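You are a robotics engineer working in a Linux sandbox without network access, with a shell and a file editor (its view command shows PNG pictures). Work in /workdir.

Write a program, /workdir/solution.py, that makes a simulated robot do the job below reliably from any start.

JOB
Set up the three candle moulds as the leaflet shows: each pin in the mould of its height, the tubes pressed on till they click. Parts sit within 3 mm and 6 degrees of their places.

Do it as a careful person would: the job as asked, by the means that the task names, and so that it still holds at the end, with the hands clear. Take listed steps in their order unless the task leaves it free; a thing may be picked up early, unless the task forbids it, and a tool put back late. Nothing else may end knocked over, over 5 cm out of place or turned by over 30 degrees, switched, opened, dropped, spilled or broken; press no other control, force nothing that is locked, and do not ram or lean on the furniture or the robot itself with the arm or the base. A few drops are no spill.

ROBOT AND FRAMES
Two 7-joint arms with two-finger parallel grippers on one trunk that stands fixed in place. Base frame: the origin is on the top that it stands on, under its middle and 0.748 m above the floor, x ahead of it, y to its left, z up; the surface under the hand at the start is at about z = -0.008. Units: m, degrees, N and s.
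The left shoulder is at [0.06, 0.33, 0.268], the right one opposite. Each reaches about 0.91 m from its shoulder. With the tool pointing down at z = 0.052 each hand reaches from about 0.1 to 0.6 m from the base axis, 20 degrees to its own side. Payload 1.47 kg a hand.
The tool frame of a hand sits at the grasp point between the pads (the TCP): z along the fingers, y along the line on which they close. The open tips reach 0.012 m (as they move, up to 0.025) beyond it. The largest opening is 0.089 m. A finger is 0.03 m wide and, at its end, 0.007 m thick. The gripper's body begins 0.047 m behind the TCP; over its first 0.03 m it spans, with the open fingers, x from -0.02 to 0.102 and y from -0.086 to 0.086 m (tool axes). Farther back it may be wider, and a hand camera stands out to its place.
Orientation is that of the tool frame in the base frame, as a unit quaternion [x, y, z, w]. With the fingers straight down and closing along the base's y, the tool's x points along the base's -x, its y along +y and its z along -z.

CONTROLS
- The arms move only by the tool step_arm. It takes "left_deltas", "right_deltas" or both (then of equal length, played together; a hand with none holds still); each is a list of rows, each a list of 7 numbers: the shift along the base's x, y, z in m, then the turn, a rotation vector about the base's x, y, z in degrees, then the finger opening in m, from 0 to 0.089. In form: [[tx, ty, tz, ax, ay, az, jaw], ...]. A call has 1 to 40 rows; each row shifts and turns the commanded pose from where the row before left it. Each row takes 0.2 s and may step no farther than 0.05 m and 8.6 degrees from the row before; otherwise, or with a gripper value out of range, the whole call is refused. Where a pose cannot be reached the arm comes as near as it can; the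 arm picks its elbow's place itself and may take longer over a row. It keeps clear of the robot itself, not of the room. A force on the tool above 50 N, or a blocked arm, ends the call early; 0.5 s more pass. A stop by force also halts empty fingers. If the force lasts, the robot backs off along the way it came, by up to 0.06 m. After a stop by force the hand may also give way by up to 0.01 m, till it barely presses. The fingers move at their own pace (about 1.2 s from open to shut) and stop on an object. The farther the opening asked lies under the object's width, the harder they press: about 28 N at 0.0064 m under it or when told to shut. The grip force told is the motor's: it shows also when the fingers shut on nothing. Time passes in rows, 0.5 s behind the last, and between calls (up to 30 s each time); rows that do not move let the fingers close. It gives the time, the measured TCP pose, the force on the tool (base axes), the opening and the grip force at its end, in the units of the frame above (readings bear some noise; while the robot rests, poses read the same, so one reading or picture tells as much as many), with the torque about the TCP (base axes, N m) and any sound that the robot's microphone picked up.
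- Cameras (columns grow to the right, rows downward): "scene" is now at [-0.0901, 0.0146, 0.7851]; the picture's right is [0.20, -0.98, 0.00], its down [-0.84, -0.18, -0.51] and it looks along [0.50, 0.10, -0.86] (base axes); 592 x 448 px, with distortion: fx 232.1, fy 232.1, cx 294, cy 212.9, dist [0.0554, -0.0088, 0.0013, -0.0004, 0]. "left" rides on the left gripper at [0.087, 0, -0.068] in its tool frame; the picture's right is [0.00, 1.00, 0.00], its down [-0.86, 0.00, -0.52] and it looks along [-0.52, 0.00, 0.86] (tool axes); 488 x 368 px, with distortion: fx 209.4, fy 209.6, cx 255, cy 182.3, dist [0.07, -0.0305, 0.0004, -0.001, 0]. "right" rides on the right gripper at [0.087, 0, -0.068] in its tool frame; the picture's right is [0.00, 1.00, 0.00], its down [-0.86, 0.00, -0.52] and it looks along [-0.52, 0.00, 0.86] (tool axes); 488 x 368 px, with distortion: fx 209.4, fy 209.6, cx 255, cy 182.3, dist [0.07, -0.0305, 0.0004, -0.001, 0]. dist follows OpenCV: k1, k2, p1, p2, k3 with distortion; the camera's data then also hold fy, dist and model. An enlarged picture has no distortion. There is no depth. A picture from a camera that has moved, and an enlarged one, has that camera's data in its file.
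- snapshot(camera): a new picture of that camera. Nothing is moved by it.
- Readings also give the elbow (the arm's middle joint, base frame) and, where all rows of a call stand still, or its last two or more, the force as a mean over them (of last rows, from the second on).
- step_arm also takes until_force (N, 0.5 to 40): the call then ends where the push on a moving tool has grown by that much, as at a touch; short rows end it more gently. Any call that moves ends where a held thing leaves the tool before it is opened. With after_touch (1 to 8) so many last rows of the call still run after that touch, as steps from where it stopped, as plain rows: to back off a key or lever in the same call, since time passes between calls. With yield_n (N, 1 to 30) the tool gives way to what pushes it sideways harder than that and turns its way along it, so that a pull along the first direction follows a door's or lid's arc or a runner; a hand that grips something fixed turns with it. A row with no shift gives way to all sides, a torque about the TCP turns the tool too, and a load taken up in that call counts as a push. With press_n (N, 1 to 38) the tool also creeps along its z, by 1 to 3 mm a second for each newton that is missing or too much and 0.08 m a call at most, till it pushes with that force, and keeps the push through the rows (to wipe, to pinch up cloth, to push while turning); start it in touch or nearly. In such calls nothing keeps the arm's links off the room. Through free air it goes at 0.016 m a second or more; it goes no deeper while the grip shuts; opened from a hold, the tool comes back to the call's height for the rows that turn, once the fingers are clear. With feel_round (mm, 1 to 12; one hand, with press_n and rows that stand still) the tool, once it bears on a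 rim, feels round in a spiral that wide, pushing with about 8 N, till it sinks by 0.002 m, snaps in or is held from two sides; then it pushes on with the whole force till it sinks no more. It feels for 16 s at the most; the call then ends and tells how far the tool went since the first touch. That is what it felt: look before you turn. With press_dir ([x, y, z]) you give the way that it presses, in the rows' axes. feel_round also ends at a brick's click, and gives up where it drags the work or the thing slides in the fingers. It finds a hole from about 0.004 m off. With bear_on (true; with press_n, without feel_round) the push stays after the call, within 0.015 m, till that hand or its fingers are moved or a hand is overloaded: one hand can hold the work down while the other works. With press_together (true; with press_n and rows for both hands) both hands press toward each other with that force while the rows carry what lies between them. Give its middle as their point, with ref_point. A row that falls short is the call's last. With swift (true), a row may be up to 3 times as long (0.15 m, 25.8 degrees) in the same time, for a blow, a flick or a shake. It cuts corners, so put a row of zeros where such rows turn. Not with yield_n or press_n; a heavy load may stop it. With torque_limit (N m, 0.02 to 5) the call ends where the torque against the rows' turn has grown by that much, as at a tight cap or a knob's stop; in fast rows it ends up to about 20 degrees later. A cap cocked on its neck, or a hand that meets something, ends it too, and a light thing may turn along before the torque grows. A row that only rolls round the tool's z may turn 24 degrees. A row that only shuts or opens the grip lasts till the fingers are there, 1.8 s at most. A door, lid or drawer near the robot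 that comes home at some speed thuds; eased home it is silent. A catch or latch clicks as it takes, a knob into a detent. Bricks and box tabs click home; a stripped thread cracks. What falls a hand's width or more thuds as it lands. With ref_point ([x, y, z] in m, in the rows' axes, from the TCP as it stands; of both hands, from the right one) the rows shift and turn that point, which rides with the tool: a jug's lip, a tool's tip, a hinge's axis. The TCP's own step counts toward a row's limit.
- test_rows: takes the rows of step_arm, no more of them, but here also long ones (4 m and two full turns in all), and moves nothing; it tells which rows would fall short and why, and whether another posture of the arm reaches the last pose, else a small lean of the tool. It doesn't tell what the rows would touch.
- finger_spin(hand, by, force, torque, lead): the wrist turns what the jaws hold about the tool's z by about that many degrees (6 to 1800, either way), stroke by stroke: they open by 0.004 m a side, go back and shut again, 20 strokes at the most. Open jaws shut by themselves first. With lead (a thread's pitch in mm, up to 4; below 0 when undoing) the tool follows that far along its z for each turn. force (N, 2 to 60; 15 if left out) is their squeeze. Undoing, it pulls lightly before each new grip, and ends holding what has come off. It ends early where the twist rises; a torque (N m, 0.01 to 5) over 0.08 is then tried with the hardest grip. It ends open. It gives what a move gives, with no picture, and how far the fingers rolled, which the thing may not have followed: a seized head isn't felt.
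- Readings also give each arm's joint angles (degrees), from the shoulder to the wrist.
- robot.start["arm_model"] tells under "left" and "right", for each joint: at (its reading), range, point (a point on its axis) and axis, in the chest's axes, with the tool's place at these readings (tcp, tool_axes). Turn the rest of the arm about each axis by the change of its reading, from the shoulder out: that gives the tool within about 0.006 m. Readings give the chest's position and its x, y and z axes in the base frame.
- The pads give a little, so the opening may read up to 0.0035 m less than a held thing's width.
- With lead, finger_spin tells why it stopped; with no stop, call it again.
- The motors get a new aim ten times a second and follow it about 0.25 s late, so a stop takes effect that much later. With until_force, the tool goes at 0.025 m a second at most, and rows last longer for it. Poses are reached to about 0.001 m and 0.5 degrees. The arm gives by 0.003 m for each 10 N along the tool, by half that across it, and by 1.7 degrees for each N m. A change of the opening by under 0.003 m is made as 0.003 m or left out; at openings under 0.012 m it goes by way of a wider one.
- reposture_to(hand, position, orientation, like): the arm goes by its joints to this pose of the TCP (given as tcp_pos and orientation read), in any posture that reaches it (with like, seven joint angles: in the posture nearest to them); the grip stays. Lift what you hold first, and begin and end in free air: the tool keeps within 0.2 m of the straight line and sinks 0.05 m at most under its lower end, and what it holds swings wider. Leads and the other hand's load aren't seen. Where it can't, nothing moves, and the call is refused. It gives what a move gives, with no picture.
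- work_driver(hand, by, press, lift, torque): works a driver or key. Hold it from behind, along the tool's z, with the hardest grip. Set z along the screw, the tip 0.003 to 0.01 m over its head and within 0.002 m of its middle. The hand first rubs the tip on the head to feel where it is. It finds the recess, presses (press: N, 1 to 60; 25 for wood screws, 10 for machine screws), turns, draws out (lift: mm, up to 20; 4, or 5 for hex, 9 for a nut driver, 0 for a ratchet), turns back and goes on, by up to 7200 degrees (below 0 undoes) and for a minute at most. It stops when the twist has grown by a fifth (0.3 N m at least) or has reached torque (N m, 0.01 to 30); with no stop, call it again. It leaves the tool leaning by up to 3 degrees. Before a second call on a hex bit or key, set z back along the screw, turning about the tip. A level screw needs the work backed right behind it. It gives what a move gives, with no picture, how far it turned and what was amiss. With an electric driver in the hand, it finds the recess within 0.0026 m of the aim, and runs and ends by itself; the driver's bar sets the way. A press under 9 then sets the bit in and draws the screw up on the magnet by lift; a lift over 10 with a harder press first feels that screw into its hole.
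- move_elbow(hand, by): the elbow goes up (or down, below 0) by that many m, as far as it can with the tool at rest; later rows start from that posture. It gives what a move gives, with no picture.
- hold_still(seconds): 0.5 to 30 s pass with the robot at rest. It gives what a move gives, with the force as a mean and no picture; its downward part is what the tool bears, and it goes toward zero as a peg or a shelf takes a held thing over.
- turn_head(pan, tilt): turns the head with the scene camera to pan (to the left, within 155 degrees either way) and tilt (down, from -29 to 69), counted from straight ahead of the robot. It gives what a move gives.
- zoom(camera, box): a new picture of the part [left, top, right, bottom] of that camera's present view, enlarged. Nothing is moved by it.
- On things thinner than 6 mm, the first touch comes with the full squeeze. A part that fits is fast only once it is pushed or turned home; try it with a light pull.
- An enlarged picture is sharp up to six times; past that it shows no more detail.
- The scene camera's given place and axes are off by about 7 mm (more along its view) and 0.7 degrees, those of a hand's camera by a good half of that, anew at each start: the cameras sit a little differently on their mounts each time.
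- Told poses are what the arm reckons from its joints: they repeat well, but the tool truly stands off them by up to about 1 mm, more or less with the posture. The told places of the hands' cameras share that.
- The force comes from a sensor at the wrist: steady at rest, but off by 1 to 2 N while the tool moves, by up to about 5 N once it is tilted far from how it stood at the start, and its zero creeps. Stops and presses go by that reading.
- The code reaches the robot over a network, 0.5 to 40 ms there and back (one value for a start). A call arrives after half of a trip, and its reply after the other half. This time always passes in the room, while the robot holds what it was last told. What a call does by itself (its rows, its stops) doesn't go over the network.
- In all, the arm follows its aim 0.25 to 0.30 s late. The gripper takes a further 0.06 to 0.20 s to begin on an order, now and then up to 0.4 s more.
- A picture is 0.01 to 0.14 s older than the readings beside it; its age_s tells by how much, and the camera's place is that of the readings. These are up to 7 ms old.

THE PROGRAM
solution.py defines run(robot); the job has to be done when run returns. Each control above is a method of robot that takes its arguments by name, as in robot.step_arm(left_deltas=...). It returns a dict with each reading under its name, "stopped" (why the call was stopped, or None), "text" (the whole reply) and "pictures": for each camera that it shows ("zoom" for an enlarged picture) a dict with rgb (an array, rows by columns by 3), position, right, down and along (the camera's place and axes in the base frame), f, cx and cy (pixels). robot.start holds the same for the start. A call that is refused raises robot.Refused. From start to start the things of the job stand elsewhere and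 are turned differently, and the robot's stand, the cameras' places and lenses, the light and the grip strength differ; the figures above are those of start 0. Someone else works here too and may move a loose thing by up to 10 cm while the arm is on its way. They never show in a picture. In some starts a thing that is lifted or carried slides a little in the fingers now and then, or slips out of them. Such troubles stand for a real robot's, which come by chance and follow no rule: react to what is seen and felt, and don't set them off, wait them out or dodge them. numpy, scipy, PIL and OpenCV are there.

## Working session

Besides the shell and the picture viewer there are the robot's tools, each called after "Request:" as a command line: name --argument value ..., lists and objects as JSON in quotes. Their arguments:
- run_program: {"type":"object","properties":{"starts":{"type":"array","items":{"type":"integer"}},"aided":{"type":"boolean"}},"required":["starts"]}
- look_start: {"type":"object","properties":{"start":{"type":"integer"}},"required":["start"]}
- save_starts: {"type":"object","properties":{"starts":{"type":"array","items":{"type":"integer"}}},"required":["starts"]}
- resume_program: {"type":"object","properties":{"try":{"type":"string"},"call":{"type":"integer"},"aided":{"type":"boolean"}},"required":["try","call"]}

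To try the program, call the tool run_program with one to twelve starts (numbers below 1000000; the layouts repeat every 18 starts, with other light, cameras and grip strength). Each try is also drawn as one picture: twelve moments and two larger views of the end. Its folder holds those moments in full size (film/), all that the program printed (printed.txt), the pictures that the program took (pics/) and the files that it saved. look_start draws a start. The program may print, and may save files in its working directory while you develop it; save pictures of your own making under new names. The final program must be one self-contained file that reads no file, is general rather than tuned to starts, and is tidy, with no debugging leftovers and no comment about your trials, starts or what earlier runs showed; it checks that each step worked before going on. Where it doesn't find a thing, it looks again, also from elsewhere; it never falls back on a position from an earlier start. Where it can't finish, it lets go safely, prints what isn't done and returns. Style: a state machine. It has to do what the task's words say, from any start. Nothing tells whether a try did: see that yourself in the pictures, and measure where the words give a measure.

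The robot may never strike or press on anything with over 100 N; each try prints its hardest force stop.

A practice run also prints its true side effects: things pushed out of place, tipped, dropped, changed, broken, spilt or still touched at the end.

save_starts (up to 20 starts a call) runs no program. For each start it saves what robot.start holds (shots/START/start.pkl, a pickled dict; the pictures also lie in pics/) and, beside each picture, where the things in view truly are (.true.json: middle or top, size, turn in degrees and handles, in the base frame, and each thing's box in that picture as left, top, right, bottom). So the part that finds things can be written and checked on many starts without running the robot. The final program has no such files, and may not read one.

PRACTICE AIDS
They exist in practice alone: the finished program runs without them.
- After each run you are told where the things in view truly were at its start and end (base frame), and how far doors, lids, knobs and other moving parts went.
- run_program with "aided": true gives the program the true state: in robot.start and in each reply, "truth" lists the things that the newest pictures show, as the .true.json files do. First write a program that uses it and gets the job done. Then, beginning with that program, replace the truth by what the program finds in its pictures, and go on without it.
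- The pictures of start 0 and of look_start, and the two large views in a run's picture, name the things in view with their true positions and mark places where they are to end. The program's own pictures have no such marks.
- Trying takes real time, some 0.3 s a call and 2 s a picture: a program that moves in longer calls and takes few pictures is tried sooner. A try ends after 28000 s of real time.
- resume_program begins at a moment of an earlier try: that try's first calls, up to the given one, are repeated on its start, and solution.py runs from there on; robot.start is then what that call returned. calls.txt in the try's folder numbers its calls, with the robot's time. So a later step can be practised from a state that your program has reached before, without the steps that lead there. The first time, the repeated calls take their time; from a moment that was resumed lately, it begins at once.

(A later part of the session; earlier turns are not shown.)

```bash
cd /workdir && ls && wc -l src/*.py && grep -h ^END runs/038_*/log.txt | cut -c1-400; grep -l UNEXPECTED runs/038_*/log.txt
```

```text
build.sh
dev
mont.py
pics
runs
shots
solution.py
src
start0
   88 src/a_base.py
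  193 src/b_parts.py
  385 src/c_vision.py
  280 src/d_arm.py
  291 src/e_bench.py
  636 src/f_job.py
 1873 total
END plug0[ 0 -1]z0t0 plug1[1 1]z0t0 plug2[1 1]z0t0 pin0[ 0 -1]z0t0 pin1[1 1]z0t0 pin2[1 2]z0t0 tube0[ 0 -1]z0t180 tube1[1 1]z0t0 tube2[1 1]z0t0 cap0[ 0 -1]z0t0y0 cap1[1 1]z0t0y1 cap2[1 2]z0t0y1
END plug0[0 0]z-1t0 plug1[ 0 -1]z-1t0 plug2[ 0 -1]z-1t0 pin0[0 0]z-1t0 pin1[-1 -1]z-1t0 pin2[ 0 -1]z-1t0 tube0[0 0]z-1t180 tube1[ 0 -1]z-1t0 tube2[ 0 -1]z-1t0 cap0[0 0]z-1t0y1 cap1[-1 -1]z-0t0y0 cap2[ 1 -1]z-1t0y0
END plug0[-1  0]z-0t0 plug1[-1  0]z-0t0 plug2[0 0]z-0t0 pin0[-1  0]z-0t0 pin1[-1 -1]z-0t0 pin2[0 0]z-0t0 tube0[-1  0]z-0t180 tube1[-1  0]z-0t0 tube2[0 0]z-0t0 cap0[-1 -1]z-0t0y0 cap1[-2  0]z-0t0y1 cap2[0 0]z-0t0y0
END plug0[0 0]z0t0 plug1[0 0]z0t0 plug2[-1 -1]z0t0 pin0[0 1]z0t0 pin1[0 0]z0t0 pin2[-1  0]z0t0 tube0[0 0]z0t180 tube1[0 0]z0t0 tube2[-1 -1]z0t0 cap0[0 1]z1t0y0 cap1[0 1]z0t0y-2 cap2[-1  0]z1t0y-2
END plug0[ 0 -1]z-1t0 plug1[-1  0]z-1t0 plug2[0 1]z-1t0 pin0[ 0 -1]z-1t0 pin1[-1  1]z-1t0 pin2[0 1]z-1t0 tube0[ 0 -1]z-1t180 tube1[-1  0]z-1t0 tube2[0 1]z-1t0 cap0[ 1 -1]z-0t0y-2 cap1[-1  0]z0t0y1 cap2[0 1]z-1t0y0
END plug0[-1  1]z-0t0 plug1[-1  1]z-0t0 plug2[0 1]z-0t0 pin0[-1  1]z0t0 pin1[-1  1]z0t0 pin2[0 1]z0t0 tube0[-1  1]z0t0 tube1[-1  1]z0t0 tube2[0 1]z0t0 cap0[-1  1]z-0t0y0 cap1[-1  0]z-0t0y0 cap2[0 1]z-0t0y0
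END plug0[0 0]z0t0 plug1[-1 -1]z0t0 plug2[-1  0]z0t0 pin0[0 0]z-0t0 pin1[-1 -1]z-0t0 pin2[0 0]z-0t0 tube0[0 0]z-0t0 tube1[-1 -1]z-0t0 tube2[-1  0]z-0t180 cap0[-1 -1]z-0t0y0 cap1[ 0 -1]z-1t0y-1 cap2[-1  0]z-1t0y0
END plug0[0 0]z1t0 plug1[ 0 -1]z1t0 plug2[-1 -1]z1t0 pin0[-1  3]z14t90 pin1[ 1 -2]z1t2 pin2[ 1 -2]z1t3 tube0[ 194 -349]z-12t90 tube1[ 120 -169]z-12t0 tube2[  57 -250]z-12t90 cap0[ 140 -352]z-55t0y-85 cap1[  39 -265]z-70t0y-85 cap2[ -62 -177]z-86t0y-85
END plug0[0 1]z0t0 plug1[0 0]z0t0 plug2[ 0 -1]z0t0 pin0[0 0]z0t0 pin1[0 1]z0t0 pin2[ 0 -1]z0t0 tube0[0 1]z0t0 tube1[0 0]z0t0 tube2[ 0 -1]z0t180 cap0[0 0]z0t0y-1 cap1[0 1]z0t0y0 cap2[ 0 -1]z1t0y0
END plug0[0 1]z0t0 plug1[0 0]z0t0 plug2[0 1]z0t0 pin0[-1  0]z0t0 pin1[0 0]z0t0 pin2[0 1]z0t0 tube0[0 1]z0t180 tube1[0 0]z0t0 tube2[0 1]z0t0 cap0[-1  0]z-0t0y0 cap1[ 0 -1]z-0t0y0 cap2[-1  2]z-0t0y0
END plug0[1 0]z0t0 plug1[0 0]z0t0 plug2[1 0]z0t0 pin0[1 0]z0t0 pin1[0 0]z0t0 pin2[1 0]z0t0 tube0[1 0]z0t180 tube1[0 0]z0t0 tube2[1 0]z0t0 cap0[1 0]z1t0y0 cap1[0 1]z-0t0y1 cap2[1 1]z-0t0y1
END plug0[0 0]z0t0 plug1[0 0]z0t0 plug2[-1 -1]z0t0 pin0[0 0]z0t0 pin1[0 0]z0t0 pin2[-1 -1]z0t1 tube0[0 0]z0t180 tube1[0 0]z0t0 tube2[-1 -1]z0t180 cap0[0 0]z-0t0y0 cap1[0 0]z0t0y0 cap2[-1 -1]z0t0y0
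```

```bash
cd /workdir && cat src/f_job.py
```

```text
# ---------------------------------------------------------------------- job

SURVEYS_ALLOWED, SETBACKS_A_PART, SETBACKS_IN_ALL = 4, 8, 40
PIN_HOPS = np.array([(0, 0), (2.5, 0), (-2.5, 0), (0, 2), (0, -2), (5, 0), (-5, 0), (7.5, 0), (-7.5, 0)]) * MM
KEYS = list(itertools.product(KINDS, range(3)))

# The middles of the regions that cover the table within the arms' reach.
MIDDLE, LEFT, RIGHT = grid([0.32], [0.1, 0.39, -0.22], [0])
REGIONS = np.vstack([MIDDLE, LEFT, RIGHT, grid([0.1, 0.48], [-0.1, 0.15], [0]), grid([0.2], [-0.4, 0.5], [0])])


class State(enum.Enum):
    RISE = enum.auto()
    SURVEY = enum.auto()
    CHOOSE = enum.auto()
    FIND = enum.auto()
    PICK = enum.auto()
    HAND_OVER = enum.auto()
    MOUNT = enum.auto()
    PRESS = enum.auto()
    VERIFY = enum.auto()
    LET_GO = enum.auto()
    FINAL_CHECK = enum.auto()
    WITHDRAW = enum.auto()
    DONE = enum.auto()


class Job:
    """The state machine. Each state is a method of the same name, which returns the next state."""

    def __init__(self, robot):
        self.hands = self.left, self.right = Hand(robot, "left"), Hand(robot, "right")
        self.bench = Bench([hand.arm for hand in self.hands])
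        self.hand, self.key = self.left, None
        self.surveyed, self.sought, self.clicked, self.checked = False, set(), set(), set()
        self.last_seen, self.taken_from = {}, {}
        self.setbacks, self.rejections = collections.Counter(), collections.Counter()

    def run(self):
        state = State.RISE
        while state is not State.DONE:
            try:
                state = getattr(self, state.name.lower())()
            except Exception as trouble:  # Whatever goes wrong, the hands have to let go safely.
                print(f"Setback in {state.name}: {trouble}.")
                self.setbacks[self.key] += 1
                if isinstance(trouble, Dropped):
                    self.last_seen[trouble.part.key] = trouble.part.middle
                state = {State.LET_GO: State.CHOOSE, State.WITHDRAW: State.DONE}.get(state, State.LET_GO)
        undone = [f"{SIZES[size]} {kind}" for kind, size in KEYS if (kind, size) not in self.bench.mounted]
        print(f"Not done: {', '.join(undone)}." if undone else "All three moulds are set up.")

    # Moving about

    def other(self, hand):
        return self.right if hand is self.left else self.left

    def nearer(self, point):
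        return min(self.hands, key=lambda hand: abs(hand.arm.distance(point) - 0.38))

    def park(self, hand):
        if not hand.parked:
            self.set_wrist(hand, PARKED)
            self.swing_over(hand, hand.arm.forward(PARKED)[0], PARKED)
            hand.parked = True

    def set_wrist(self, hand, posture):
        """Turns the wrist over, or back, if the posture needs that."""
        if is_turned_over(posture) != is_turned_over(hand.joints):
            for joints in WRIST_TURN if is_turned_over(posture) else WRIST_TURN[::-1]:
                self.swing_over(hand, hand.arm.forward(joints)[0], joints)

    def travel(self, hand, goal, *later):
        """Takes the hand to the goal, with the other one out of its way."""
        self.park(self.other(hand))
        self.cross(hand, goal, *later)

    def cross(self, hand, goal, *later):
        """Takes the hand to the goal, in a posture that also reaches the later poses."""
        posture = hand.arm.posture_for(goal, *later)
        if posture is None:
            raise OutOfReach(f"the {hand.side} hand does not reach {goal.tcp.round(2)}")
        hand.parked = False
        self.set_wrist(hand, posture)
        start = hand.pose
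        if difference(start, goal.at_height(start.tcp[2])) < 15:
            hand.move(start.no_lower(goal.tcp[2]), goal.no_lower(start.tcp[2]), goal)
        else:
            self.swing_over(hand, goal, hand.arm.solve(goal, posture))

    def crossing(self, hand, start, end):
        """The lowest clear height for a swing between two sets of joint angles, and the angles at its end; or None."""
        arm = hand.arm
        ends = [(arm.forward(joints)[0], joints) for joints in (start, end)]
        for height in np.arange(min(pose.tcp[2] for pose, _ in ends), 0.42, 0.025):
            first, last = (arm.settle(pose.no_lower(height), joints) for pose, joints in ends)
            if first is None or last is None:
                break
            if self.bench.is_clear(hand.boxes(), (arm.forward(joints)[0] for joints in np.linspace(first, last, 28))):
                return height, last
        return None

    def swing_by(self, hand, stops, goal, joints):
        """Goes up, across by way of the stops' joint angles, and down."""
        route = [hand.joints, *stops, joints]
        crossings = [self.crossing(hand, *leg) for leg in zip(route, route[1:])]
        if not all(crossings):
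            raise OutOfReach(f"the {hand.side} hand has no clear way to {goal.tcp.round(2)}")
        for pose, (height, end) in zip([*(hand.arm.forward(stop)[0] for stop in stops), goal], crossings):
            if height > hand.pose.tcp[2] + 4 * MM:
                hand.move(hand.pose.at_height(height))
            hand.swing_to(pose.no_lower(height - 4 * MM), end)
        if hand.pose.tcp[2] > goal.tcp[2] + 2 * MM:
            hand.move(goal)

    def swing_over(self, hand, goal, joints):
        """Swings straight to the goal, or else by way of the middle of the table, where the hand is rolled."""
        try:
            self.swing_by(hand, [], goal, joints)
        except OutOfReach:
            station = WRIST_TURN[-1 if is_turned_over(joints) else 0]
            self.swing_by(hand, [np.r_[station[:6], end[6]] for end in (hand.joints, joints)], goal, joints)

    def enter(self, hand, ways, jaw):
        """Takes the hand to the first pose of the least awkward of the ways. Gives that way's last pose."""
        def cost(way):
            return (sum(self.bench.awkwardness(hand, pose, jaw, obstacles) for pose in way)
                    + length(turn_between(hand.pose.axes, way[0].axes)) / 1000)

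        obstacles = self.bench.obstacles()
        for way in itertools.islice((way for way in sorted(ways, key=cost) if hand.arm.reaches(*way)), 4):
            with contextlib.suppress(OutOfReach):
                self.travel(hand, *way)
                return way[-1]
        raise OutOfReach(f"the {hand.side} hand does not get to {ways[0][0].tcp.round(2)}")

    # Looking about

    def overviews(self, hand, centre):
        """Views of a region from high up on three sides, each taken when it is asked for."""
        for side in (-100, 0, 100):
            try:
                self.travel(hand, hand.viewpoint(flat(centre), hand.arm.azimuth(centre) - side * hand.outward))
            except OutOfReach:
                continue
            yield hand.look(flat(centre), 2.3 * REGION)

    def close_views(self, hand, thing, rise=0.0):
        """Two views of a thing from different sides, with the tool just over it or by the rise higher.

        Where room is short the hand may stand off, unless the thing is then behind the fingers.
        """
        if not hand.held:
            hand.set_jaw(max(hand.jaw, 0.05))
        over = flat(thing.middle) + UP * (thing.hull[:, 2].max() + 0.05 + rise)
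        yaw, span = heading(hand.pose.axes[:, 0]), 0.07 + 0.7 * thing.height
        ways = [[Pose(spot, pointing_down(yaw + first + by)) for by in steps(0, last, 25)]
                for spot in (over, self.bench.standoff(over)) for first in range(0, 360, 20) for last in (100, -100)]
        ways = [way for way in ways if all((over - pose.tcp) @ pose.axes[:, 0] > -0.01 for pose in way)]
        second = self.enter(hand, ways, hand.width)
        view = hand.look(thing.middle, span)
        self.travel(hand, second)
        return [view, hand.look(thing.middle, span)]

    def locate_plate(self, hand):
        bench = self.bench
        known = [bench.plate.foot] if bench.plate else []
        level = bench.table + PLATE_THICKNESS * MM * bench.plate.scale if known else bench.table
        for centre in [*known, *(REGIONS + UP * level)]:
            for view in self.overviews(hand, centre):
                plate = find_plate([view], centre, bench.plate.scale if known else None)
                if plate:
                    bench.move_plate(plate.moved(UP * (level - plate.foot[2])))
                    return view
        raise Trouble("the plate is not to be seen")

    def calibrate(self, hand):
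        """Measures the plate, and how the hand's camera sits on its mount, by views from all round and a touch.

        The left hand goes first; the right hand's heights are then made to agree with it.
        """
        bench = self.bench
        views = [self.locate_plate(hand)]
        plate = rough = bench.plate
        bench.back = plate.foot[0] + 0.13
        azimuth = hand.arm.azimuth(plate.foot)

        def view_from(yaw, aside, height):
            spot = bench.standoff(plate.foot + attitude(azimuth) @ [0, aside, height])
            self.travel(hand, Pose(spot, pointing_down(azimuth + yaw)))
            return hand.look(plate.foot, 0.1 + 0.7 * height)

        hand.set_jaw(0.04)
        views += [view_from(*place) for place in ((-130, 0.05, 0.2), (0, 0, 0.16), (130, -0.05, 0.2))]
        plate = fit(plate, views, freedom((20, 20, 5), (FIXED, FIXED, 5), 0.05), 15 * MM, mount_error=hand.mount_error)
        between_rings = plate.to_world(plate.shape.seats[:2].mean(0)) + UP * finger_reach(hand.width)
        poses = [Pose(between_rings, pointing_down(heading(plate.axes[:, 0]) + by)) for by in (0, 180)]
        touch = self.enter(hand, descents(poses, 0.04), hand.width)
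        if not hand.feel(touch.backed(-0.025), pace=0.002):
            raise Trouble("the plate is not to be felt")
        plate = plate.moved(UP * (hand.pose.tcp[2] - between_rings[2]))
        hand.move(hand.pose.backed(0.04))
        hand.set_jaw(FULL_OPENING)
        views += [view_from(yaw, 0, 0.07) for yaw in (110, 0, -110)]
        plate = fit(plate, views, freedom((20, 20, FIXED), (FIXED, FIXED, 5), 0.05), 8 * MM, mount_error=hand.mount_error)
        if min(rate(plate, [view]) for view in views) < 2 * SEEN:
            hand.mount_error[:] = 0
            raise Trouble("the views of the plate disagree")
        if hand is self.right:
            hand.height_error += plate.foot[2] - rough.foot[2]
            plate = plate.moved(UP * (rough.foot - plate.foot))
        bench.move_plate(plate)
        hand.move(hand.pose.backed(0.12))

    def region_views(self, hand, centre):
        """Views of the region round the centre, by which the places of the loose parts there are checked."""
        hand.set_jaw(FULL_OPENING)
        views = list(self.overviews(hand, centre))
        if not views:
            raise OutOfReach(f"the {hand.side} hand cannot look at {centre.round(2)}")
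        for part in self.bench.loose() if len(views) > 1 else []:
            if length(flat(part.middle - centre)) < REGION and not self.bench.follow(part, views, 0.03):
                self.forget(part.key)
        return views

    def inspect(self, part):
        """The part as two close views show it near where it may be, or None."""
        return self.bench.study(part, self.close_views(self.nearer(part.middle), part, 0.025))

    def search_region(self, centre, refuted):
        """Looks closely at what resembles the wanted part round the centre. Gives the part, or None."""
        bench = self.bench
        with contextlib.suppress(OutOfReach):
            views = self.region_views(self.nearer(centre), centre)
            candidates = bench.candidates([self.key], centre, views, [2 * MM, 12 * MM])
            for part in itertools.islice((part for part in candidates if bench.is_new(part, refuted)), 3):
                refuted.append(part)
                seen = self.inspect(part)
                if seen and seen.score > PLAINLY_SEEN and bench.is_new(seen):
                    return seen
        return None

    def forget(self, key):
        if key in self.bench.parts:
            self.last_seen[key] = self.bench.parts.pop(key).middle
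        self.bench.mounted.discard(key)

    def note(self, seen):
        """Notes what is seen where the wanted part was sought, and tells whether it is that part.

        If it is another pin, the two have been taken for each other.
        """
        bench = self.bench
        self.forget(self.key)
        if not seen or seen.key in bench.mounted:
            return False
        mistaken = bench.parts.get(seen.key)
        if mistaken:
            bench.parts[self.key] = Thing(*self.key, mistaken.foot, mistaken.axes, mistaken.scale)
        bench.parts[seen.key] = seen
        return seen.key == self.key

    # States

    def rise(self):
        for hand in self.hands:
            hand.move(hand.pose.no_lower(0.33).shifted([-0.02, 0, 0]))
        return State.SURVEY

    def survey(self):
        """Finds the plate, then the parts on the trays beside it."""
        bench = self.bench
        for hand in self.hands:
            self.calibrate(hand)
        for hand, centre, kinds in ((self.right, RIGHT, ("tube", "cap")), (self.left, LEFT, ("plug", "pin"))):
            keys = [key for key in KEYS if key[0] in kinds]
            self.last_seen.update(dict.fromkeys(keys, centre))
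            for part in bench.candidates(keys, centre, self.region_views(hand, centre), [2 * MM]):
                if (part.score > PLAINLY_SEEN or bench.holder(part)) and bench.is_new(part):
                    bench.parts.setdefault(part.key, part)
        bench.back = max([bench.back] + [part.middle[0] + 0.02 for part in bench.loose()])
        self.surveyed = True
        return State.CHOOSE

    def choose(self):
        """Takes the leaflet's steps in their order."""
        bench = self.bench
        if self.setbacks[None] >= SURVEYS_ALLOWED or sum(self.setbacks.values()) >= SETBACKS_IN_ALL:
            return State.WITHDRAW
        if not self.surveyed:
            return State.SURVEY
        undone = [key for key in KEYS if key not in bench.mounted]
        given_up = {size for kind, size in undone if self.setbacks[kind, size] >= SETBACKS_A_PART}
        undone = [key for key in undone if key[1] not in given_up]
        if not undone:
            return State.FINAL_CHECK
        step = [key for key in undone if key[0] == undone[0][0]]
        missing = sorted((key for key in step if key not in bench.parts), key=lambda key: self.setbacks[key])
        step = [key for key in step if key in bench.parts]
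        if missing and not (step and missing[0] in self.sought):
            self.key = missing[0]
            return State.FIND
        pressed = step[0][0] == "tube"
        placed = [key for key in step if bench.sits(bench.parts[key], 2.4 if pressed else 1) and self.rejections[key] < 3]
        if placed:
            self.key, self.hand = placed[0], self.nearer(bench.parts[placed[0]].foot)
            return State.PRESS if pressed else State.VERIFY
< truncated lines 310-350 >
...s if hand.arm.distance(part.middle) < 0.72
                   for grasp in grasps(part, self.bench.table)]
        for cost, hand, grasp in sorted(options, key=lambda option: option[0]):
            if hand.arm.reaches(grasp.pose, grasp.pose.backed(0.11)):
                return cost, hand, grasp
        return np.inf, None, None

    def plan_grasp(self):
        part = self.bench.parts[self.key]
        _, hand, grasp = self.best_grasp(part)
        if hand is None:
            raise OutOfReach(f"no hand reaches the {part}")
        self.hand = hand
        return grasp

    def look_at_part(self, distance, rolls):
        """Looks at the part that is to be taken, and at its neighbours, with the hand rolled from the grasp."""
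        bench, grasp = self.bench, self.plan_grasp()
        hand, part = self.hand, bench.parts[self.key]
        over = Pose(bench.standoff(grasp.pose.backed(distance).tcp), grasp.pose.axes)
        try:
            self.enter(hand, [[*map(over.rolled, steps(roll, 0, 27)), grasp.pose] for roll in rolls], grasp.opening)
        except OutOfReach:
            hand.failed_poses.append(grasp.pose)
            raise
        hand.set_jaw(max(grasp.opening, 0.06))
        view = hand.look(part.middle, 0.06 + 1.2 * distance)
        if not bench.follow(part, [view], 0.03):
            self.forget(self.key)
            raise Trouble(f"the {part} is not where it was")
        for other in bench.loose():
            if other.key != self.key and view.shows((bench.holder(other) or other).hull).mean() > 0.7:
                bench.follow(other, [view], 0.03)
        return view

    def approach(self):
        """Looks at the part from the side and from over it, till both looks agree on where it lies."""
        bench = self.bench
        for _ in range(4):
            views = [self.look_at_part(0.11, (80, -80))]
            before = bench.parts[self.key]
            views.append(self.look_at_part(0.045, [0]))
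            part = bench.parts[self.key]
            spread = angle(*(flat(view.eye - part.middle) for view in views))
            if spread > 45 and apart(before, part) < 6 * MM and bench.follow(part, views, 3 * MM):
                return views
            if spread > 45 and not bench.holder(part):
                bench.update(part, bench.study(part, views) or part)
        raise Trouble(f"the {before} does not lie still")

    def pick(self):
        bench, views = self.bench, self.approach()
        holder = bench.holder(bench.parts[self.key])
        if holder and not self.note(bench.pin_in(holder, views)):
            raise Trouble(f"the {bench.place(*self.key)} is not in this {holder.kind}")
        grasp = self.plan_grasp()
        hand, part = self.hand, righted(bench.parts[self.key])
        if difference(hand.pose, grasp.pose.backed(0.045)) > 10:
            self.travel(hand, grasp.pose.backed(0.045), grasp.pose)
        hand.set_jaw(grasp.opening)
        if hand.feel(grasp.pose.backed(0.045), grasp.pose):
            # The tips need room to swing in, but have to stay down on the table to get a lying pin.
            room = max(finger_reach(grasp.width) - finger_reach(grasp.opening), 0) + 0.3 * MM
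            hand.move(hand.pose.backed(-MM if part.kind == "pin" else room))
        if hand.pose.tcp[2] > grasp.pose.tcp[2] + 6 * MM or not hand.take(part, grasp.width):
            hand.failed_poses += [grasp.pose, grasp.pose.rolled(180)]
            hand.set_jaw(grasp.opening)
            hand.move(grasp.pose.backed(0.06))
            raise Trouble(f"the fingers did not get round the {part}")
        self.forget(self.key)
        self.taken_from.setdefault(self.key, part.middle)
        self.rejections[self.key] = 0
        hand.move(hand.pose.backed(0.03), pace=0.01)
        return State.MOUNT if hand.held.axis[2] < -0.75 else State.HAND_OVER

    def meeting(self, giver, taker):
        """The giver's pose and the taker's grasp for passing the part on, as low as there is room."""
        bench = self.bench
        axes = pointing_down(90 * giver.outward, -angle(UP, -giver.held.axis) / 2)
        for height, y, side in grid(steps(0.15, 0.3, 0.03), [bench.plate.foot[1] - 0.16, 0], [1, -1]):
            pose = Pose(np.array([0.33, y, bench.table + height]), axes)
            part = pose.to_world(giver.held)
            across = unit(np.cross(-part.axis, [side, 0, 0]))
            grasp = end_grasp(part, np.c_[np.cross(across, -part.axis), across, -part.axis])
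            ways = (giver, [pose, pose.backed(0.09)]), (taker, [grasp.pose, grasp.pose.backed(0.11)])
            if all(bench.is_clear(hand.boxes(), poses) and hand.arm.reaches(*poses) for hand, poses in ways):
                return pose, grasp
        raise OutOfReach("the hands cannot meet")

    def hand_over(self):
        """Passes a part that is held by its side or its foot to the other hand, which takes it by its top."""
        giver, taker = self.hand, self.other(self.hand)
        sight_load(giver, giver.look(giver.load.middle, 0.11))
        taker.set_jaw(2 * giver.held.radius + 20 * MM)
        pose, grasp = self.meeting(giver, taker)
        self.travel(giver, pose, pose.backed(0.09))
        self.cross(taker, grasp.pose.backed(0.11), grasp.pose)
        try:
            for distance in (0.07, 0.035):
                taker.move(grasp.pose.backed(distance))
                giver.rest()
                sight_load(giver, taker.look(giver.load.middle, 0.11))
                grasp = end_grasp(giver.load, swing(grasp.pose.axes[:, 2], -giver.load.axis) @ grasp.pose.axes)
            if taker.feel(grasp.pose.backed(0.03), grasp.pose) or not taker.take(giver.load, grasp.width):
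                taker.set_jaw(grasp.opening)
                raise Trouble(f"the {taker.side} hand did not get hold of the {giver.held}")
        except Trouble:
            taker.move(grasp.pose.backed(0.11))
            raise
        self.hand = taker
        giver.release()
        giver.move(pose.backed(0.09))
        taker.rest()
        return State.MOUNT

    def sight_base(self, hand, base, reach=MM):
        """Looks at the held part and at what it goes on, which it may hide. Gives the latter, or None if it is gone."""
        bench = self.bench
        view = hand.look((hand.load.middle + base.top) / 2, 0.09 + 0.5 * length(hand.load.top - base.top))
        sight_load(hand, view)
        seen = bench.sight(base, [view], reach, [hand.load])
        if seen:
            bench.update(base, seen)
            return seen
        return base if rate(bench.plate, [view], [*bench.things(), hand.load]) > 1.6 * SEEN and reach == MM else None

    def line_up(self, hand, base, place):
        """Brings the held part just over the base. Gives the base as it is seen from there, or None."""
        pin = self.bench.parts["pin", place.size] if place.kind in ("tube", "cap") else base
        nearest = placing(hand.held, place, hand.pose.axes)
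        turns = range(0, 360, 180 if place.kind == "cap" else 15)
        poses = [placing(hand.held, place, turn(UP, by) @ nearest.axes) for by in turns]
        goal = self.enter(hand, descents(poses, pin.top[2] - place.foot[2] + 0.03), hand.width + 16 * MM)
        base = self.sight_base(hand, base, 12 * MM)
        if not base:
            return None
        entry = flat(base.top) + UP * ((pin if place.kind == "cap" else base).top[2] + 7 * MM)
        hover = placing(hand.held, place.moved(entry - place.foot), goal.axes)
        if hand.feel(hover.no_lower(hand.pose.tcp[2]), hover, pace=0.005):
            raise Trouble(f"something is in the way of the {place}")
        return self.sight_base(hand, base)

    def thread(self, hand, tube, place):
        """Brings the cap's hub over the tip of the leaning pin, and with it to the middle of the tube.

        Gives the tube as it is seen from there, or None.
        """
        pin = self.bench.parts["pin", place.size]
        views = self.close_views(hand, pin.moved(UP * 0.4 * pin.height))
        foot = pin.foot + flat((self.bench.sight(tube, views, hiding=[hand.load]) or tube).foot - pin.foot)
        lean = flat(standing_pin(pin.size, foot, pin.scale, views, [tube]).top - foot)
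        tube = self.line_up(hand, tube, place)
        if not tube:
            return None
        on_rim = placing(hand.held, place.moved(tube.top - place.foot), hand.pose.axes)
        aside = on_rim.shifted(0.85 * lean + UP * 4 * MM)
        if hand.feel(aside.no_lower(hand.pose.tcp[2]), aside, on_rim.shifted(UP * 3 * MM), pace=0.002):
            hand.move(hand.pose.backed(0.02))
            raise Trouble(f"the {place} has missed its pin")
        return self.sight_base(hand, tube) or tube

    def insert(self, hand, base, place):
        """Lowers the held part on the base till it bears at the height of the place, and lets go."""
        slack = {"plug": 4.8, "pin": 6, "tube": 6, "cap": 3}[place.kind] * MM
        hover = hand.pose.tcp[2]
        for hop in PIN_HOPS if place.kind == "pin" else np.zeros((3, 2)):
            goal = placing(hand.held, place.moved(flat(base.top - place.foot)), hand.pose.axes)
            goal, unloaded = goal.shifted(flat(goal.axes[:, :2] @ hop)), hand.wrench
            below = goal.tcp[2] - 6 * MM
            touched = hand.feel(goal.no_lower(hover), goal.at_height(below), pace=0.002)
            if hand.pose.tcp[2] > goal.tcp[2] + slack:
                entered = max(hand.pose.tcp[2] - 4 * MM, goal.tcp[2] + slack - MM)
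                if place.kind == "pin":
                    hand.push(unloaded, 7.0, entered)
                else:
                    hand.edge_in(unloaded, entered)
                touched = hand.feel(hand.pose.at_height(below), pace=0.002)
            if touched and hand.pose.tcp[2] < goal.tcp[2] + slack:
                if place.kind == "plug":
                    hand.push(unloaded, 7.5, below - MM, twist=True)
                self.bench.parts[place.key] = hand.load.moved(UP * max(place.foot[2] - hand.load.foot[2], 0))
                hand.release()
                return hand.move(hand.pose.backed(0.045), pace=0.015)
            hand.move(hand.pose.no_lower(hover), pace=0.01)
            base = self.sight_base(hand, base) or base
        hand.move(hand.pose.backed(0.02))
        raise Trouble(f"the {place} does not go home")

    def mount(self):
        bench, hand, place = self.bench, self.hand, self.bench.place(*self.key)
        bring, clicks = self.thread if place.kind == "cap" else self.line_up, hand.clicks
        base = bring(hand, bench.base(*self.key), place)
        if not base:
            self.locate_plate(hand)
            place = bench.place(*self.key)
            base = bring(hand, bench.base(*self.key), place)
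        if not base:
            base = bench.base(*self.key)
            bench.mounted -= {base.key, ("pin", base.size)} if base.kind == "plug" else {base.key}
            raise Trouble(f"the {base} is not to be seen")
        self.insert(hand, base, place)
        if hand.clicks > clicks:
            self.clicked.add(self.key)
        return State.PRESS if place.kind == "tube" else State.VERIFY

    def press(self):
        """Presses a tube on with the fingertips on its rim, till it clicks."""
        hand, tube = self.hand, self.bench.parts[self.key].facing(UP)
        if self.key in self.clicked:
            return State.VERIFY
        jaw = 2 * tube.radius - 9 * MM
        yaw, clicks = heading(hand.pose.axes[:, 0]), hand.clicks
        tops = [Pose(tube.top, pointing_down(yaw + by)).backed(finger_reach(jaw)) for by in range(0, 360, 30)]
        top = self.enter(hand, descents(tops, 0.025), jaw)
        hand.set_jaw(jaw)
        unloaded = hand.wrench
        if hand.feel(top.backed(-8 * MM), pace=0.002) and hand.pose.tcp[2] < top.tcp[2] + 6 * MM:
            hand.push(unloaded, 39.0, top.tcp[2] - 14 * MM)
        hand.move(top.backed(0.025))
        if hand.clicks > clicks:
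            self.clicked.add(self.key)
        return State.VERIFY

    def verify(self):
        """Sees that the part sits as the leaflet shows; a tube has to sit very well if its click was not heard."""
        bench, part = self.bench, self.bench.parts[self.key]
        views = self.close_views(self.hand, part)
        seen, unheard = bench.study(part, views), part.kind == "tube" and self.key not in self.clicked
        if not (self.note(seen) and bench.sits(seen, 0.45 if unheard else 1)
                and (part.kind != "cap" or bench.is_threaded(seen, views))):
            self.clicked.discard(self.key)
            self.rejections[self.key] += 1
            raise Trouble(f"the {part} is not in its place")
        bench.parts[self.key] = seen.facing(UP).moved(UP * (bench.place(*self.key).middle - seen.middle))
        bench.mounted.add(self.key)
        return State.CHOOSE

    def let_go(self):
        """Sets down what a hand still holds, and takes the hand up into free air."""
        for hand in self.hands:
            if hand.held:
                self.set_down(hand)
            if not hand.parked:
                raised = hand.pose.no_lower(0.2)
                hand.move(raised, Pose(self.bench.standoff(raised.tcp), raised.axes))
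        return State.CHOOSE

    def set_down(self, hand):
        """Puts the held part back where it was taken from, or failing that straight down."""
        bench, part = self.bench, hand.held
        stands = [holder for holder in bench.free_holders() if holder.kind == "stand"]
        try:
            if part.kind == "pin" and not part.lies and stands:
                place = Thing(*part.key, stands[0].foot, np.eye(3), part.scale)
                stand = self.line_up(hand, stands[0], place)
                if stand:
                    return self.insert(hand, stand, place)
            spot = self.taken_from[part.key]
            poses = [Pose(flat(spot - pointing_down(yaw) @ part.middle) + UP * (bench.table + part.hull[:, 2].max()),
                          pointing_down(yaw)) for yaw in range(0, 360, 30)]
            self.enter(hand, descents(poses, 0.05), hand.width + 16 * MM)
        finally:
            if hand.held:
                hand.move(Pose(hand.pose.tcp, swing(hand.pose.axes[:, 2], -UP) @ hand.pose.axes))
                hand.feel(hand.pose.at_height(bench.table))
                bench.parts[part.key] = hand.load
                hand.release()
                hand.move(hand.pose.backed(0.05))

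    def final_check(self):
        """Looks once more at the top part of each mould."""
        for size in set(range(3)) - self.checked:
            self.checked.add(size)
            built = [(kind, size) for kind in KINDS if (kind, size) in self.bench.mounted]
            if built and built[-1] != self.key:
                self.key = built[-1]
                return State.VERIFY
        return State.WITHDRAW

    def withdraw(self):
        for hand in self.hands:
            self.park(hand)
        return State.DONE


def run(robot):
    Job(robot).run()
```

```bash
cd /workdir && sed -n 308,352p src/f_job.py; cat src/e_bench.py
```

```text
            self.key, self.hand = placed[0], self.nearer(bench.parts[placed[0]].foot)
            return State.PRESS if pressed else State.VERIFY
        self.key = min(step, key=self.rank)
        return State.PICK

    def rank(self, key):
        """What has fallen on the plate is taken first, then what lies most free."""
        part = self.bench.parts[key]
        in_the_way = self.bench.off_plate(part).min() < 0
        return self.best_grasp(part)[0] + self.setbacks[key] + 0.2 * part.size - 8 * in_the_way

    def find(self):
        """Looks round the part's last place, then over the whole table."""
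        bench, last, seen, refuted = self.bench, self.last_seen[self.key], None, []
        if length(flat(last - bench.place(*self.key).foot)) < 0.04:
            self.locate_plate(self.nearer(bench.plate.foot))
            seen = self.inspect(bench.place(*self.key))
        for centre in [last, *REGIONS]:
            seen = seen or self.search_region(centre, refuted)
        if not self.note(seen):
            self.sought.add(self.key)
            self.setbacks[self.key] += 1
            raise Trouble(f"the {bench.place(*self.key)} is not to be seen")
        return State.CHOOSE

    def grasp_cost(self, part, hand, grasp, obstacles):
        """A pin is best taken so that the pads straighten it, and a cap so that there is room to put it on."""
        bench, place = self.bench, self.bench.place(*part.key)
        mounting = hand if righted(part).axis[2] > 0.75 else self.other(hand)
        cost = (bench.awkwardness(hand, grasp.pose, grasp.opening, obstacles) + hand.arm.distance(part.middle)
                + 5 * (mounting.arm.distance(place.foot) > 0.69))
        if bench.holder(part):
            cost += 0.03 * np.degrees(part.axis @ grasp.pose.axes[:, 0]) ** 2
        if part.kind == "cap" and mounting is hand:
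            goal = placing(grasp.pose.to_tool(part), place, grasp.pose.axes)
            cost += min(bench.awkwardness(hand, goal.rolled(by), grasp.opening, obstacles) for by in (0, 180))
        return cost

    def best_grasp(self, part):
        """The cost, the hand and the grasp of the easiest way to take a part."""
        obstacles = self.bench.obstacles()
        options = [(self.grasp_cost(part, hand, grasp, obstacles), hand, grasp)
                   for hand in self.hands if hand.arm.distance(part.middle) < 0.72
                   for grasp in grasps(part, self.bench.table)]
        for cost, hand, grasp in sorted(options, key=lambda option: option[0]):


# -------------------------------------------------------------------- bench

SEEN, PLAINLY_SEEN = 0.25, 0.4
REGION = 0.2
LEAFLET_HEIGHT, LEAFLET_SLOPE = 0.28, 0.7
TRAY_RIM = 13 * MM
CLEARANCE = 16 * MM


def gaps(boxes, pose, points):
    """The least distance from the points to each of a tool's boxes; below zero inside."""
    local = (points - pose.tcp) @ pose.axes
    beyond = np.maximum(boxes[:, None, 0] - local, local - boxes[:, None, 1])
    return (np.linalg.norm(np.maximum(beyond, 0), axis=2) + np.minimum(beyond.max(2), 0)).min(1)


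def lowest(boxes, pose):
    """The height of the lowest corner of a tool's boxes."""
    return pose.tcp[2] + (boxes * pose.axes[2]).min(1).sum(1).min()


def apart(first, second):
    """The level distance between the middles of two things."""
    return length(flat(first.middle - second.middle))


def righted(part):
    """The part, made plumb if it nearly is."""
    part = part.facing(UP)
    plumb = UP * np.sign(part.axis[2])
    if angle(part.axis, plumb) < 6:
        return part.moved(0, swing(part.axis, plumb), part.foot if part.kind == "pin" else None)
    return part


class Bench:
    """What is known of the things on the table."""

    def __init__(self, arms):
        self.plate, self.stands, self.parts, self.mounted = None, [], {}, set()
        self.table = 0.0
        self.back = 0.35
        self.columns = [(flat(arm.shoulder), 0.072) for arm in arms] + [([0.03, 0, 0], 0.05)]

    def things(self, but=None):
        parts = [part for part in self.parts.values() if not but or part.key != but.key]
        return parts + [stand for stand in self.stands if stand is not but]

    def loose(self):
        return [part for key, part in self.parts.items() if key not in self.mounted]

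    def obstacles(self, inset=0.0):
        """Points on the things, and on the room round the robot's columns less an inset."""
        columns = [circle(radius - inset, z, 24) + foot for foot, radius in self.columns for z in steps(0, 0.32, 0.025)]
        return np.vstack(columns + [thing.hull for thing in filter(None, [self.plate, *self.things()])])

    def is_over_table(self, thing):
        return thing.hull[:, 2].min() > self.table - 4 * MM

    def off_plate(self, thing):
        """How far each of the thing's points lies outside the plate's border."""
        return (np.abs(self.plate.to_own(thing.hull)[:, :2]) - np.multiply(PLATE_HALF, MM)).max(1)

    def place(self, kind, size):
        """A part where the leaflet shows it."""
        height = {"ring": 0, "plug": 0, "pin": 7, "tube": 7, "cap": TUBE_LENGTH[size] - 1}[kind] * MM
        plate = self.plate
        return Thing(kind, size, plate.to_world(plate.shape.seats[size] + UP * height), plate.axes, plate.scale)

    def base(self, kind, size):
        """What a part goes on."""
        return self.place("ring", size) if kind == "plug" else self.parts["tube" if kind == "cap" else "plug", size]

    def sits(self, part, slack=1.0):
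        """Whether a part is as the leaflet shows it. A pin leans in its plug till the cap is on."""
        place, part = self.place(*part.key), part.facing(UP)
        spin = wrap(heading(part.axes[:, 0]) - heading(place.axes[:, 0]), 180) if part.kind == "cap" else 0
        return (length(flat(part.foot - place.foot)) < 6 * MM and abs(part.middle[2] - place.middle[2]) < 2.5 * MM * slack
                and angle(part.axis, UP) < (9 if part.kind == "pin" else 4 * slack) and abs(spin) < 4)

    def holders(self):
        """The things that a pin may stand in."""
        return [thing for thing in self.things() if thing.kind in ("stand", "plug") and thing.axis[2] > 0.9]

    def holder(self, part):
        if part.kind == "pin" and not part.lies:
            return next((holder for holder in self.holders() if apart(holder, part) < 0.01), None)
        return None

    def free_holders(self):
        taken = [self.holder(part) for part in self.parts.values()]
        return [holder for holder in self.holders() if holder not in taken]

    def update(self, old, new):
        """Notes where a thing has been seen; a pin that stands in it goes with it."""
        for key, part in self.parts.items():
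            if part is old:
                self.parts[key] = new
            elif part.kind == "pin" and old.kind in ("stand", "plug") and apart(part, old) < 0.01:
                self.parts[key] = part.moved(flat(new.middle - part.foot))
        self.stands = [new if stand is old else stand for stand in self.stands]

    def move_plate(self, plate):
        """Notes where the plate has been seen; what is mounted on it goes with it."""
        for key in self.mounted:
            self.parts[key] = self.parts[key].moved(plate.foot - self.plate.foot, plate.axes @ self.plate.axes.T,
                                                    self.plate.foot)
        self.plate = plate
        self.table = plate.foot[2] - PLATE_THICKNESS * MM * plate.scale

    def sight(self, thing, views, reach=12 * MM, hiding=()):
        """The thing as the views show it near its last place, or None. It takes two views to tell its height."""
        spins = range(-20, 21, 10) if thing.lies else range(-80, 81, 20) if thing.kind == "cap" else [0]
        guesses = [thing.moved(0, turn(UP if thing.lies else thing.axis, spin)) for spin in spins]
        spacing = min(reach, 3 * MM)
        shift = 9 if reach > spacing else reach / MM
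        tilt = FIXED if thing.kind not in KINDS else 3 if thing.lies or len(views) > 1 else 0.5
        firmness = freedom((shift, shift, 3 if len(views) > 1 else 0.3), (tilt, tilt, 20))
        best = search(guesses, level_shifts(reach, spacing), views, spacing, firmness, [*self.things(thing), *hiding], 2)[0]
        return best if best.score > SEEN else None

    def study(self, part, views):
        """The part as the views show it, however it lies and whatever it rests on; or None."""
        def evidence(thing):
            edges = sum(len(view.visible_outline(thing, others)[0]) for view in views)
            return edges * (thing.score - SEEN) * (1.25 if thing is near else 1)

        if self.holder(part):
            return self.pin_in(self.holder(part), views)
        near, others = self.sight(part, views), self.things(part)
        fits = [near, *(self.sight(guess, views, 3 * MM) for guess in tumble(part, views, others))]
        return max((thing for thing in fits if thing and self.is_over_table(thing)), key=evidence, default=None)

    def follow(self, part, views, reach):
        """Looks for a loose part near its last place, and tells whether it is there."""
        anchor = self.holder(part) or part
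        seen = self.sight(anchor, views, reach)
        if seen:
            self.update(anchor, seen)
        return seen is not None

    def pin_in(self, holder, views, least=SEEN):
        """The pin that is seen to stand in a holder, or None.

        A pin mirrors what is round it and may seem to end early, so of two lengths that show plainly the longer counts.
        """
        floor = holder.to_world(UP * (7 * MM if holder.kind == "plug" else 0))
        others = [thing for thing in self.things() if self.holder(thing) is not holder]
        pins = [standing_pin(size, floor, holder.scale, views, others) for size in range(3)]
        best = max(pins, key=lambda pin: (min(pin.score, 1.3 * SEEN), pin.size))
        return best if best.score > least else None

    def is_threaded(self, cap, views):
        """Whether the tip of its pin is seen to stand out of a cap's hub."""
        pin = self.place("pin", cap.size).moved(cap.foot - self.place(*cap.key).foot)
        return end_contrast(pin, views, [cap]) > 0.8 * SEEN

    def note_stands(self, centre, views):
        """Notes where the pins' stands are in the region round the centre."""
        free = self.free_holders()
        self.stands = [stand for stand in self.stands if stand not in free or length(flat(stand.foot - centre)) > REGION]
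        spots = flat(centre) + UP * (self.table + 3 * MM) + level_shifts(REGION - TILE / 2, TILE / 2)
        for stand in sweep("stand", 0, self.plate.scale, spots, views, tries=12):
            if stand.score > 0.85 * SEEN and all(apart(stand, other) > 0.02 for other in self.stands):
                self.stands.append(stand)

    def candidates(self, keys, centre, views, heights):
        """What looks like these parts in the region round the centre, at these heights over the table; best first."""
        spots = [spot for z in heights for spot in tiles(flat(centre) + UP * (self.table + z), REGION)]
        found = []
        if any(kind == "pin" for kind, _ in keys):
            self.note_stands(centre, views)
            found += filter(None, (self.pin_in(holder, views, SEEN / 2) for holder in self.free_holders()))
        for key in keys:
            if key[0] != "pin" or len(keys) == 1:
                found += [part for part in sweep(*key, self.plate.scale, spots, views, self.things()) if part.score > SEEN]
        found = [part for part in found if part.key in keys and self.is_over_table(part)]
        return sorted(found, key=lambda part: -part.score)

    def is_new(self, part, refuted=()):
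        """Whether a candidate is not just a known thing that looks much the same."""
        alike = ("plug", "cap") if part.kind in ("plug", "cap") else (part.kind,)
        if "plug" in alike and apart(part, self.place("ring", part.size)) < 0.01:
            return False
        if part.kind == "pin" and part.lies and np.median(np.abs(self.off_plate(part))) < 5 * MM:
            return False
        return all(apart(part, other) > max(0.6 * (part.radius + other.radius), 0.01)
                   for other in [*self.parts.values(), *refuted] if other.kind in alike)

    def room_behind(self, boxes, pose):
        """How far the boxes keep from the leaflet and from what else lies behind the work."""
        x, _, z = (pose.tcp + np.vstack([corners(box) for box in boxes]) @ pose.axes.T - UP * self.table).T
        return np.maximum(self.back + LEAFLET_SLOPE * z - x, z - LEAFLET_HEIGHT).min()

    def standoff(self, point):
        """The point, moved off the leaflet and the robot's columns till a hand has room to look from there."""
        point = np.minimum(point, [self.back + LEAFLET_SLOPE * (point[2] - self.table) - 0.045, np.inf, np.inf])
        for foot, radius in self.columns:
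            away = flat(point - foot)
            point = point + unit(away) * max(radius + 0.13 - length(away), 0)
        return point

    def is_clear(self, boxes, poses):
        """Whether the boxes pass well clear of everything in all the poses."""
        obstacles = self.obstacles(CLEARANCE)
        return all(lowest(boxes, pose) > self.table + 0.035 and self.room_behind(boxes, pose) > 0
                   and gaps(boxes, pose, obstacles).min() > CLEARANCE for pose in poses)

    def awkwardness(self, hand, pose, jaw, obstacles):
        """A cost that grows near things, near poses that have failed, and with the twist of the wrist."""
        boxes = np.vstack([finger_boxes(jaw), BODY_BOXES])
        crowding = np.exp(-np.maximum(gaps(boxes, pose, obstacles), -0.02) / (5 * MM))
        twist = abs(wrap(heading(pose.axes[:, 0]) - hand.arm.azimuth(pose.tcp)))
        return (crowding[:-len(BODY_BOXES)].sum() + 4 * crowding[-len(BODY_BOXES):].sum()
                + ramp(self.table - lowest(boxes, pose), -0.01, 0.02) * 3
                + 0.5 * np.exp(-self.room_behind(boxes, pose) / 0.015)
                + sum(3 * np.exp(-difference(pose, bad.at_height(pose.tcp[2])) / 25) for bad in hand.failed_poses)
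                + (twist / 600) ** 2 + ramp(twist, 155, 168))


# ------------------------------------------------------------------- grasps

class Grasp(NamedTuple):
    pose: Pose
    width: float
    opening: float


def end_grasp(part, axes, spare=16 * MM):
    """The grasp with these tool axes on the end of the part that faces the tool."""
    by_top = axes[:, 2] @ part.axis < 0
    width = 2 * part.scale * part.shape.solids[1, 1] if part.kind == "plug" and by_top else 2 * part.radius
    depth = 20 * MM if part.kind in ("pin", "tube") else 10.5 * MM * part.scale
    tips = part.top - part.axis * depth if by_top else part.foot + part.axis * depth
    return Grasp(Pose(tips, axes).backed(finger_reach(width)), width, width + spare)


def side_grasp(part, inset, table, spare):
    """The grasp from above on a lying part, near its foot, which leaves its top to the other hand."""
    width, point = 2 * part.radius, part.foot + part.axis * inset
    tips = point - UP * (5.5 * MM if part.kind == "pin" else np.clip(point[2] - table - TRAY_RIM, 4 * MM, 8 * MM))
    return Grasp(Pose(tips, pointing_down(heading(-part.axis))).backed(finger_reach(width)), width, width + spare)


def grasps(part, table):
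    """The ways of taking a part from above."""
    part = righted(part)
    spares = np.array([16, 11, 6] if part.kind != "pin" else [18, 9] if part.lies else [20]) * MM
    if not part.lies:
        upward = part.axis * np.sign(part.axis[2])
        lean = swing(UP, upward if angle(UP, upward) > 10 else UP)
        return [end_grasp(part, lean @ pointing_down(yaw), spare) for yaw in range(0, 360, 15) for spare in spares]
    ends = part, part.facing(-part.axis)
    insets = steps(max(part.height - 42 * MM, 5 * MM), (-6 if part.kind == "pin" else 5) * MM, 12 * MM)
    return [side_grasp(end, inset, table, spare) for end in ends for inset in insets for spare in spares]


def difference(first, second):
    """How far two poses are apart, in mm and degrees taken together."""
    return length(first.tcp - second.tcp) / MM + length(turn_between(first.axes, second.axes))


def descents(poses, rise):
    """For each pose, the way straight down to it."""
    return [(pose.shifted(UP * rise), pose) for pose in poses]


def placing(held, place, axes):
    """The pose, turned as little as may be from the axes, that brings a held part to the place."""
    axes = swing(axes @ held.axis, place.axis) @ axes
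    if held.kind == "cap":
        axes = turn(UP, wrap(heading(place.axes[:, 0]) - heading(axes @ held.axes[:, 0]), 180)) @ axes
    return Pose(place.foot - axes @ held.foot, axes)


def sight_load(hand, view):
    """Corrects, from a view, how the part sits between the hand's fingers. A pin is too thin for that."""
    load, (tcp, axes) = hand.load, hand.pose
    if load.kind == "pin":
        return
    pads = tcp + axes[:, 2] * 0.014
    firmness = freedom((2, 0.5, 1.5), (15, 3, 1) if hand.held.lies else (1, 3, 15), axes=axes)
    near = fit(load, [view], firmness, 2.5 * MM, pivot=pads)
    guesses = [load.moved(0, turn(axes[:, 1], tilt), pads) for tilt in range(-24, 25, 8)]
    shifts = grid(steps(-12, 12, 3), [0], steps(-6, 15, 3)) * MM @ axes.T
    slid = search(guesses, shifts, [view], 3 * MM, freedom((9, 0.5, 9), (1, 9, 15), axes=axes), tries=2)[0]
    best = slid if slid.score > 1.2 * near.score else near
    if best.score > SEEN:
        hand.held = hand.pose.to_tool(best)
```

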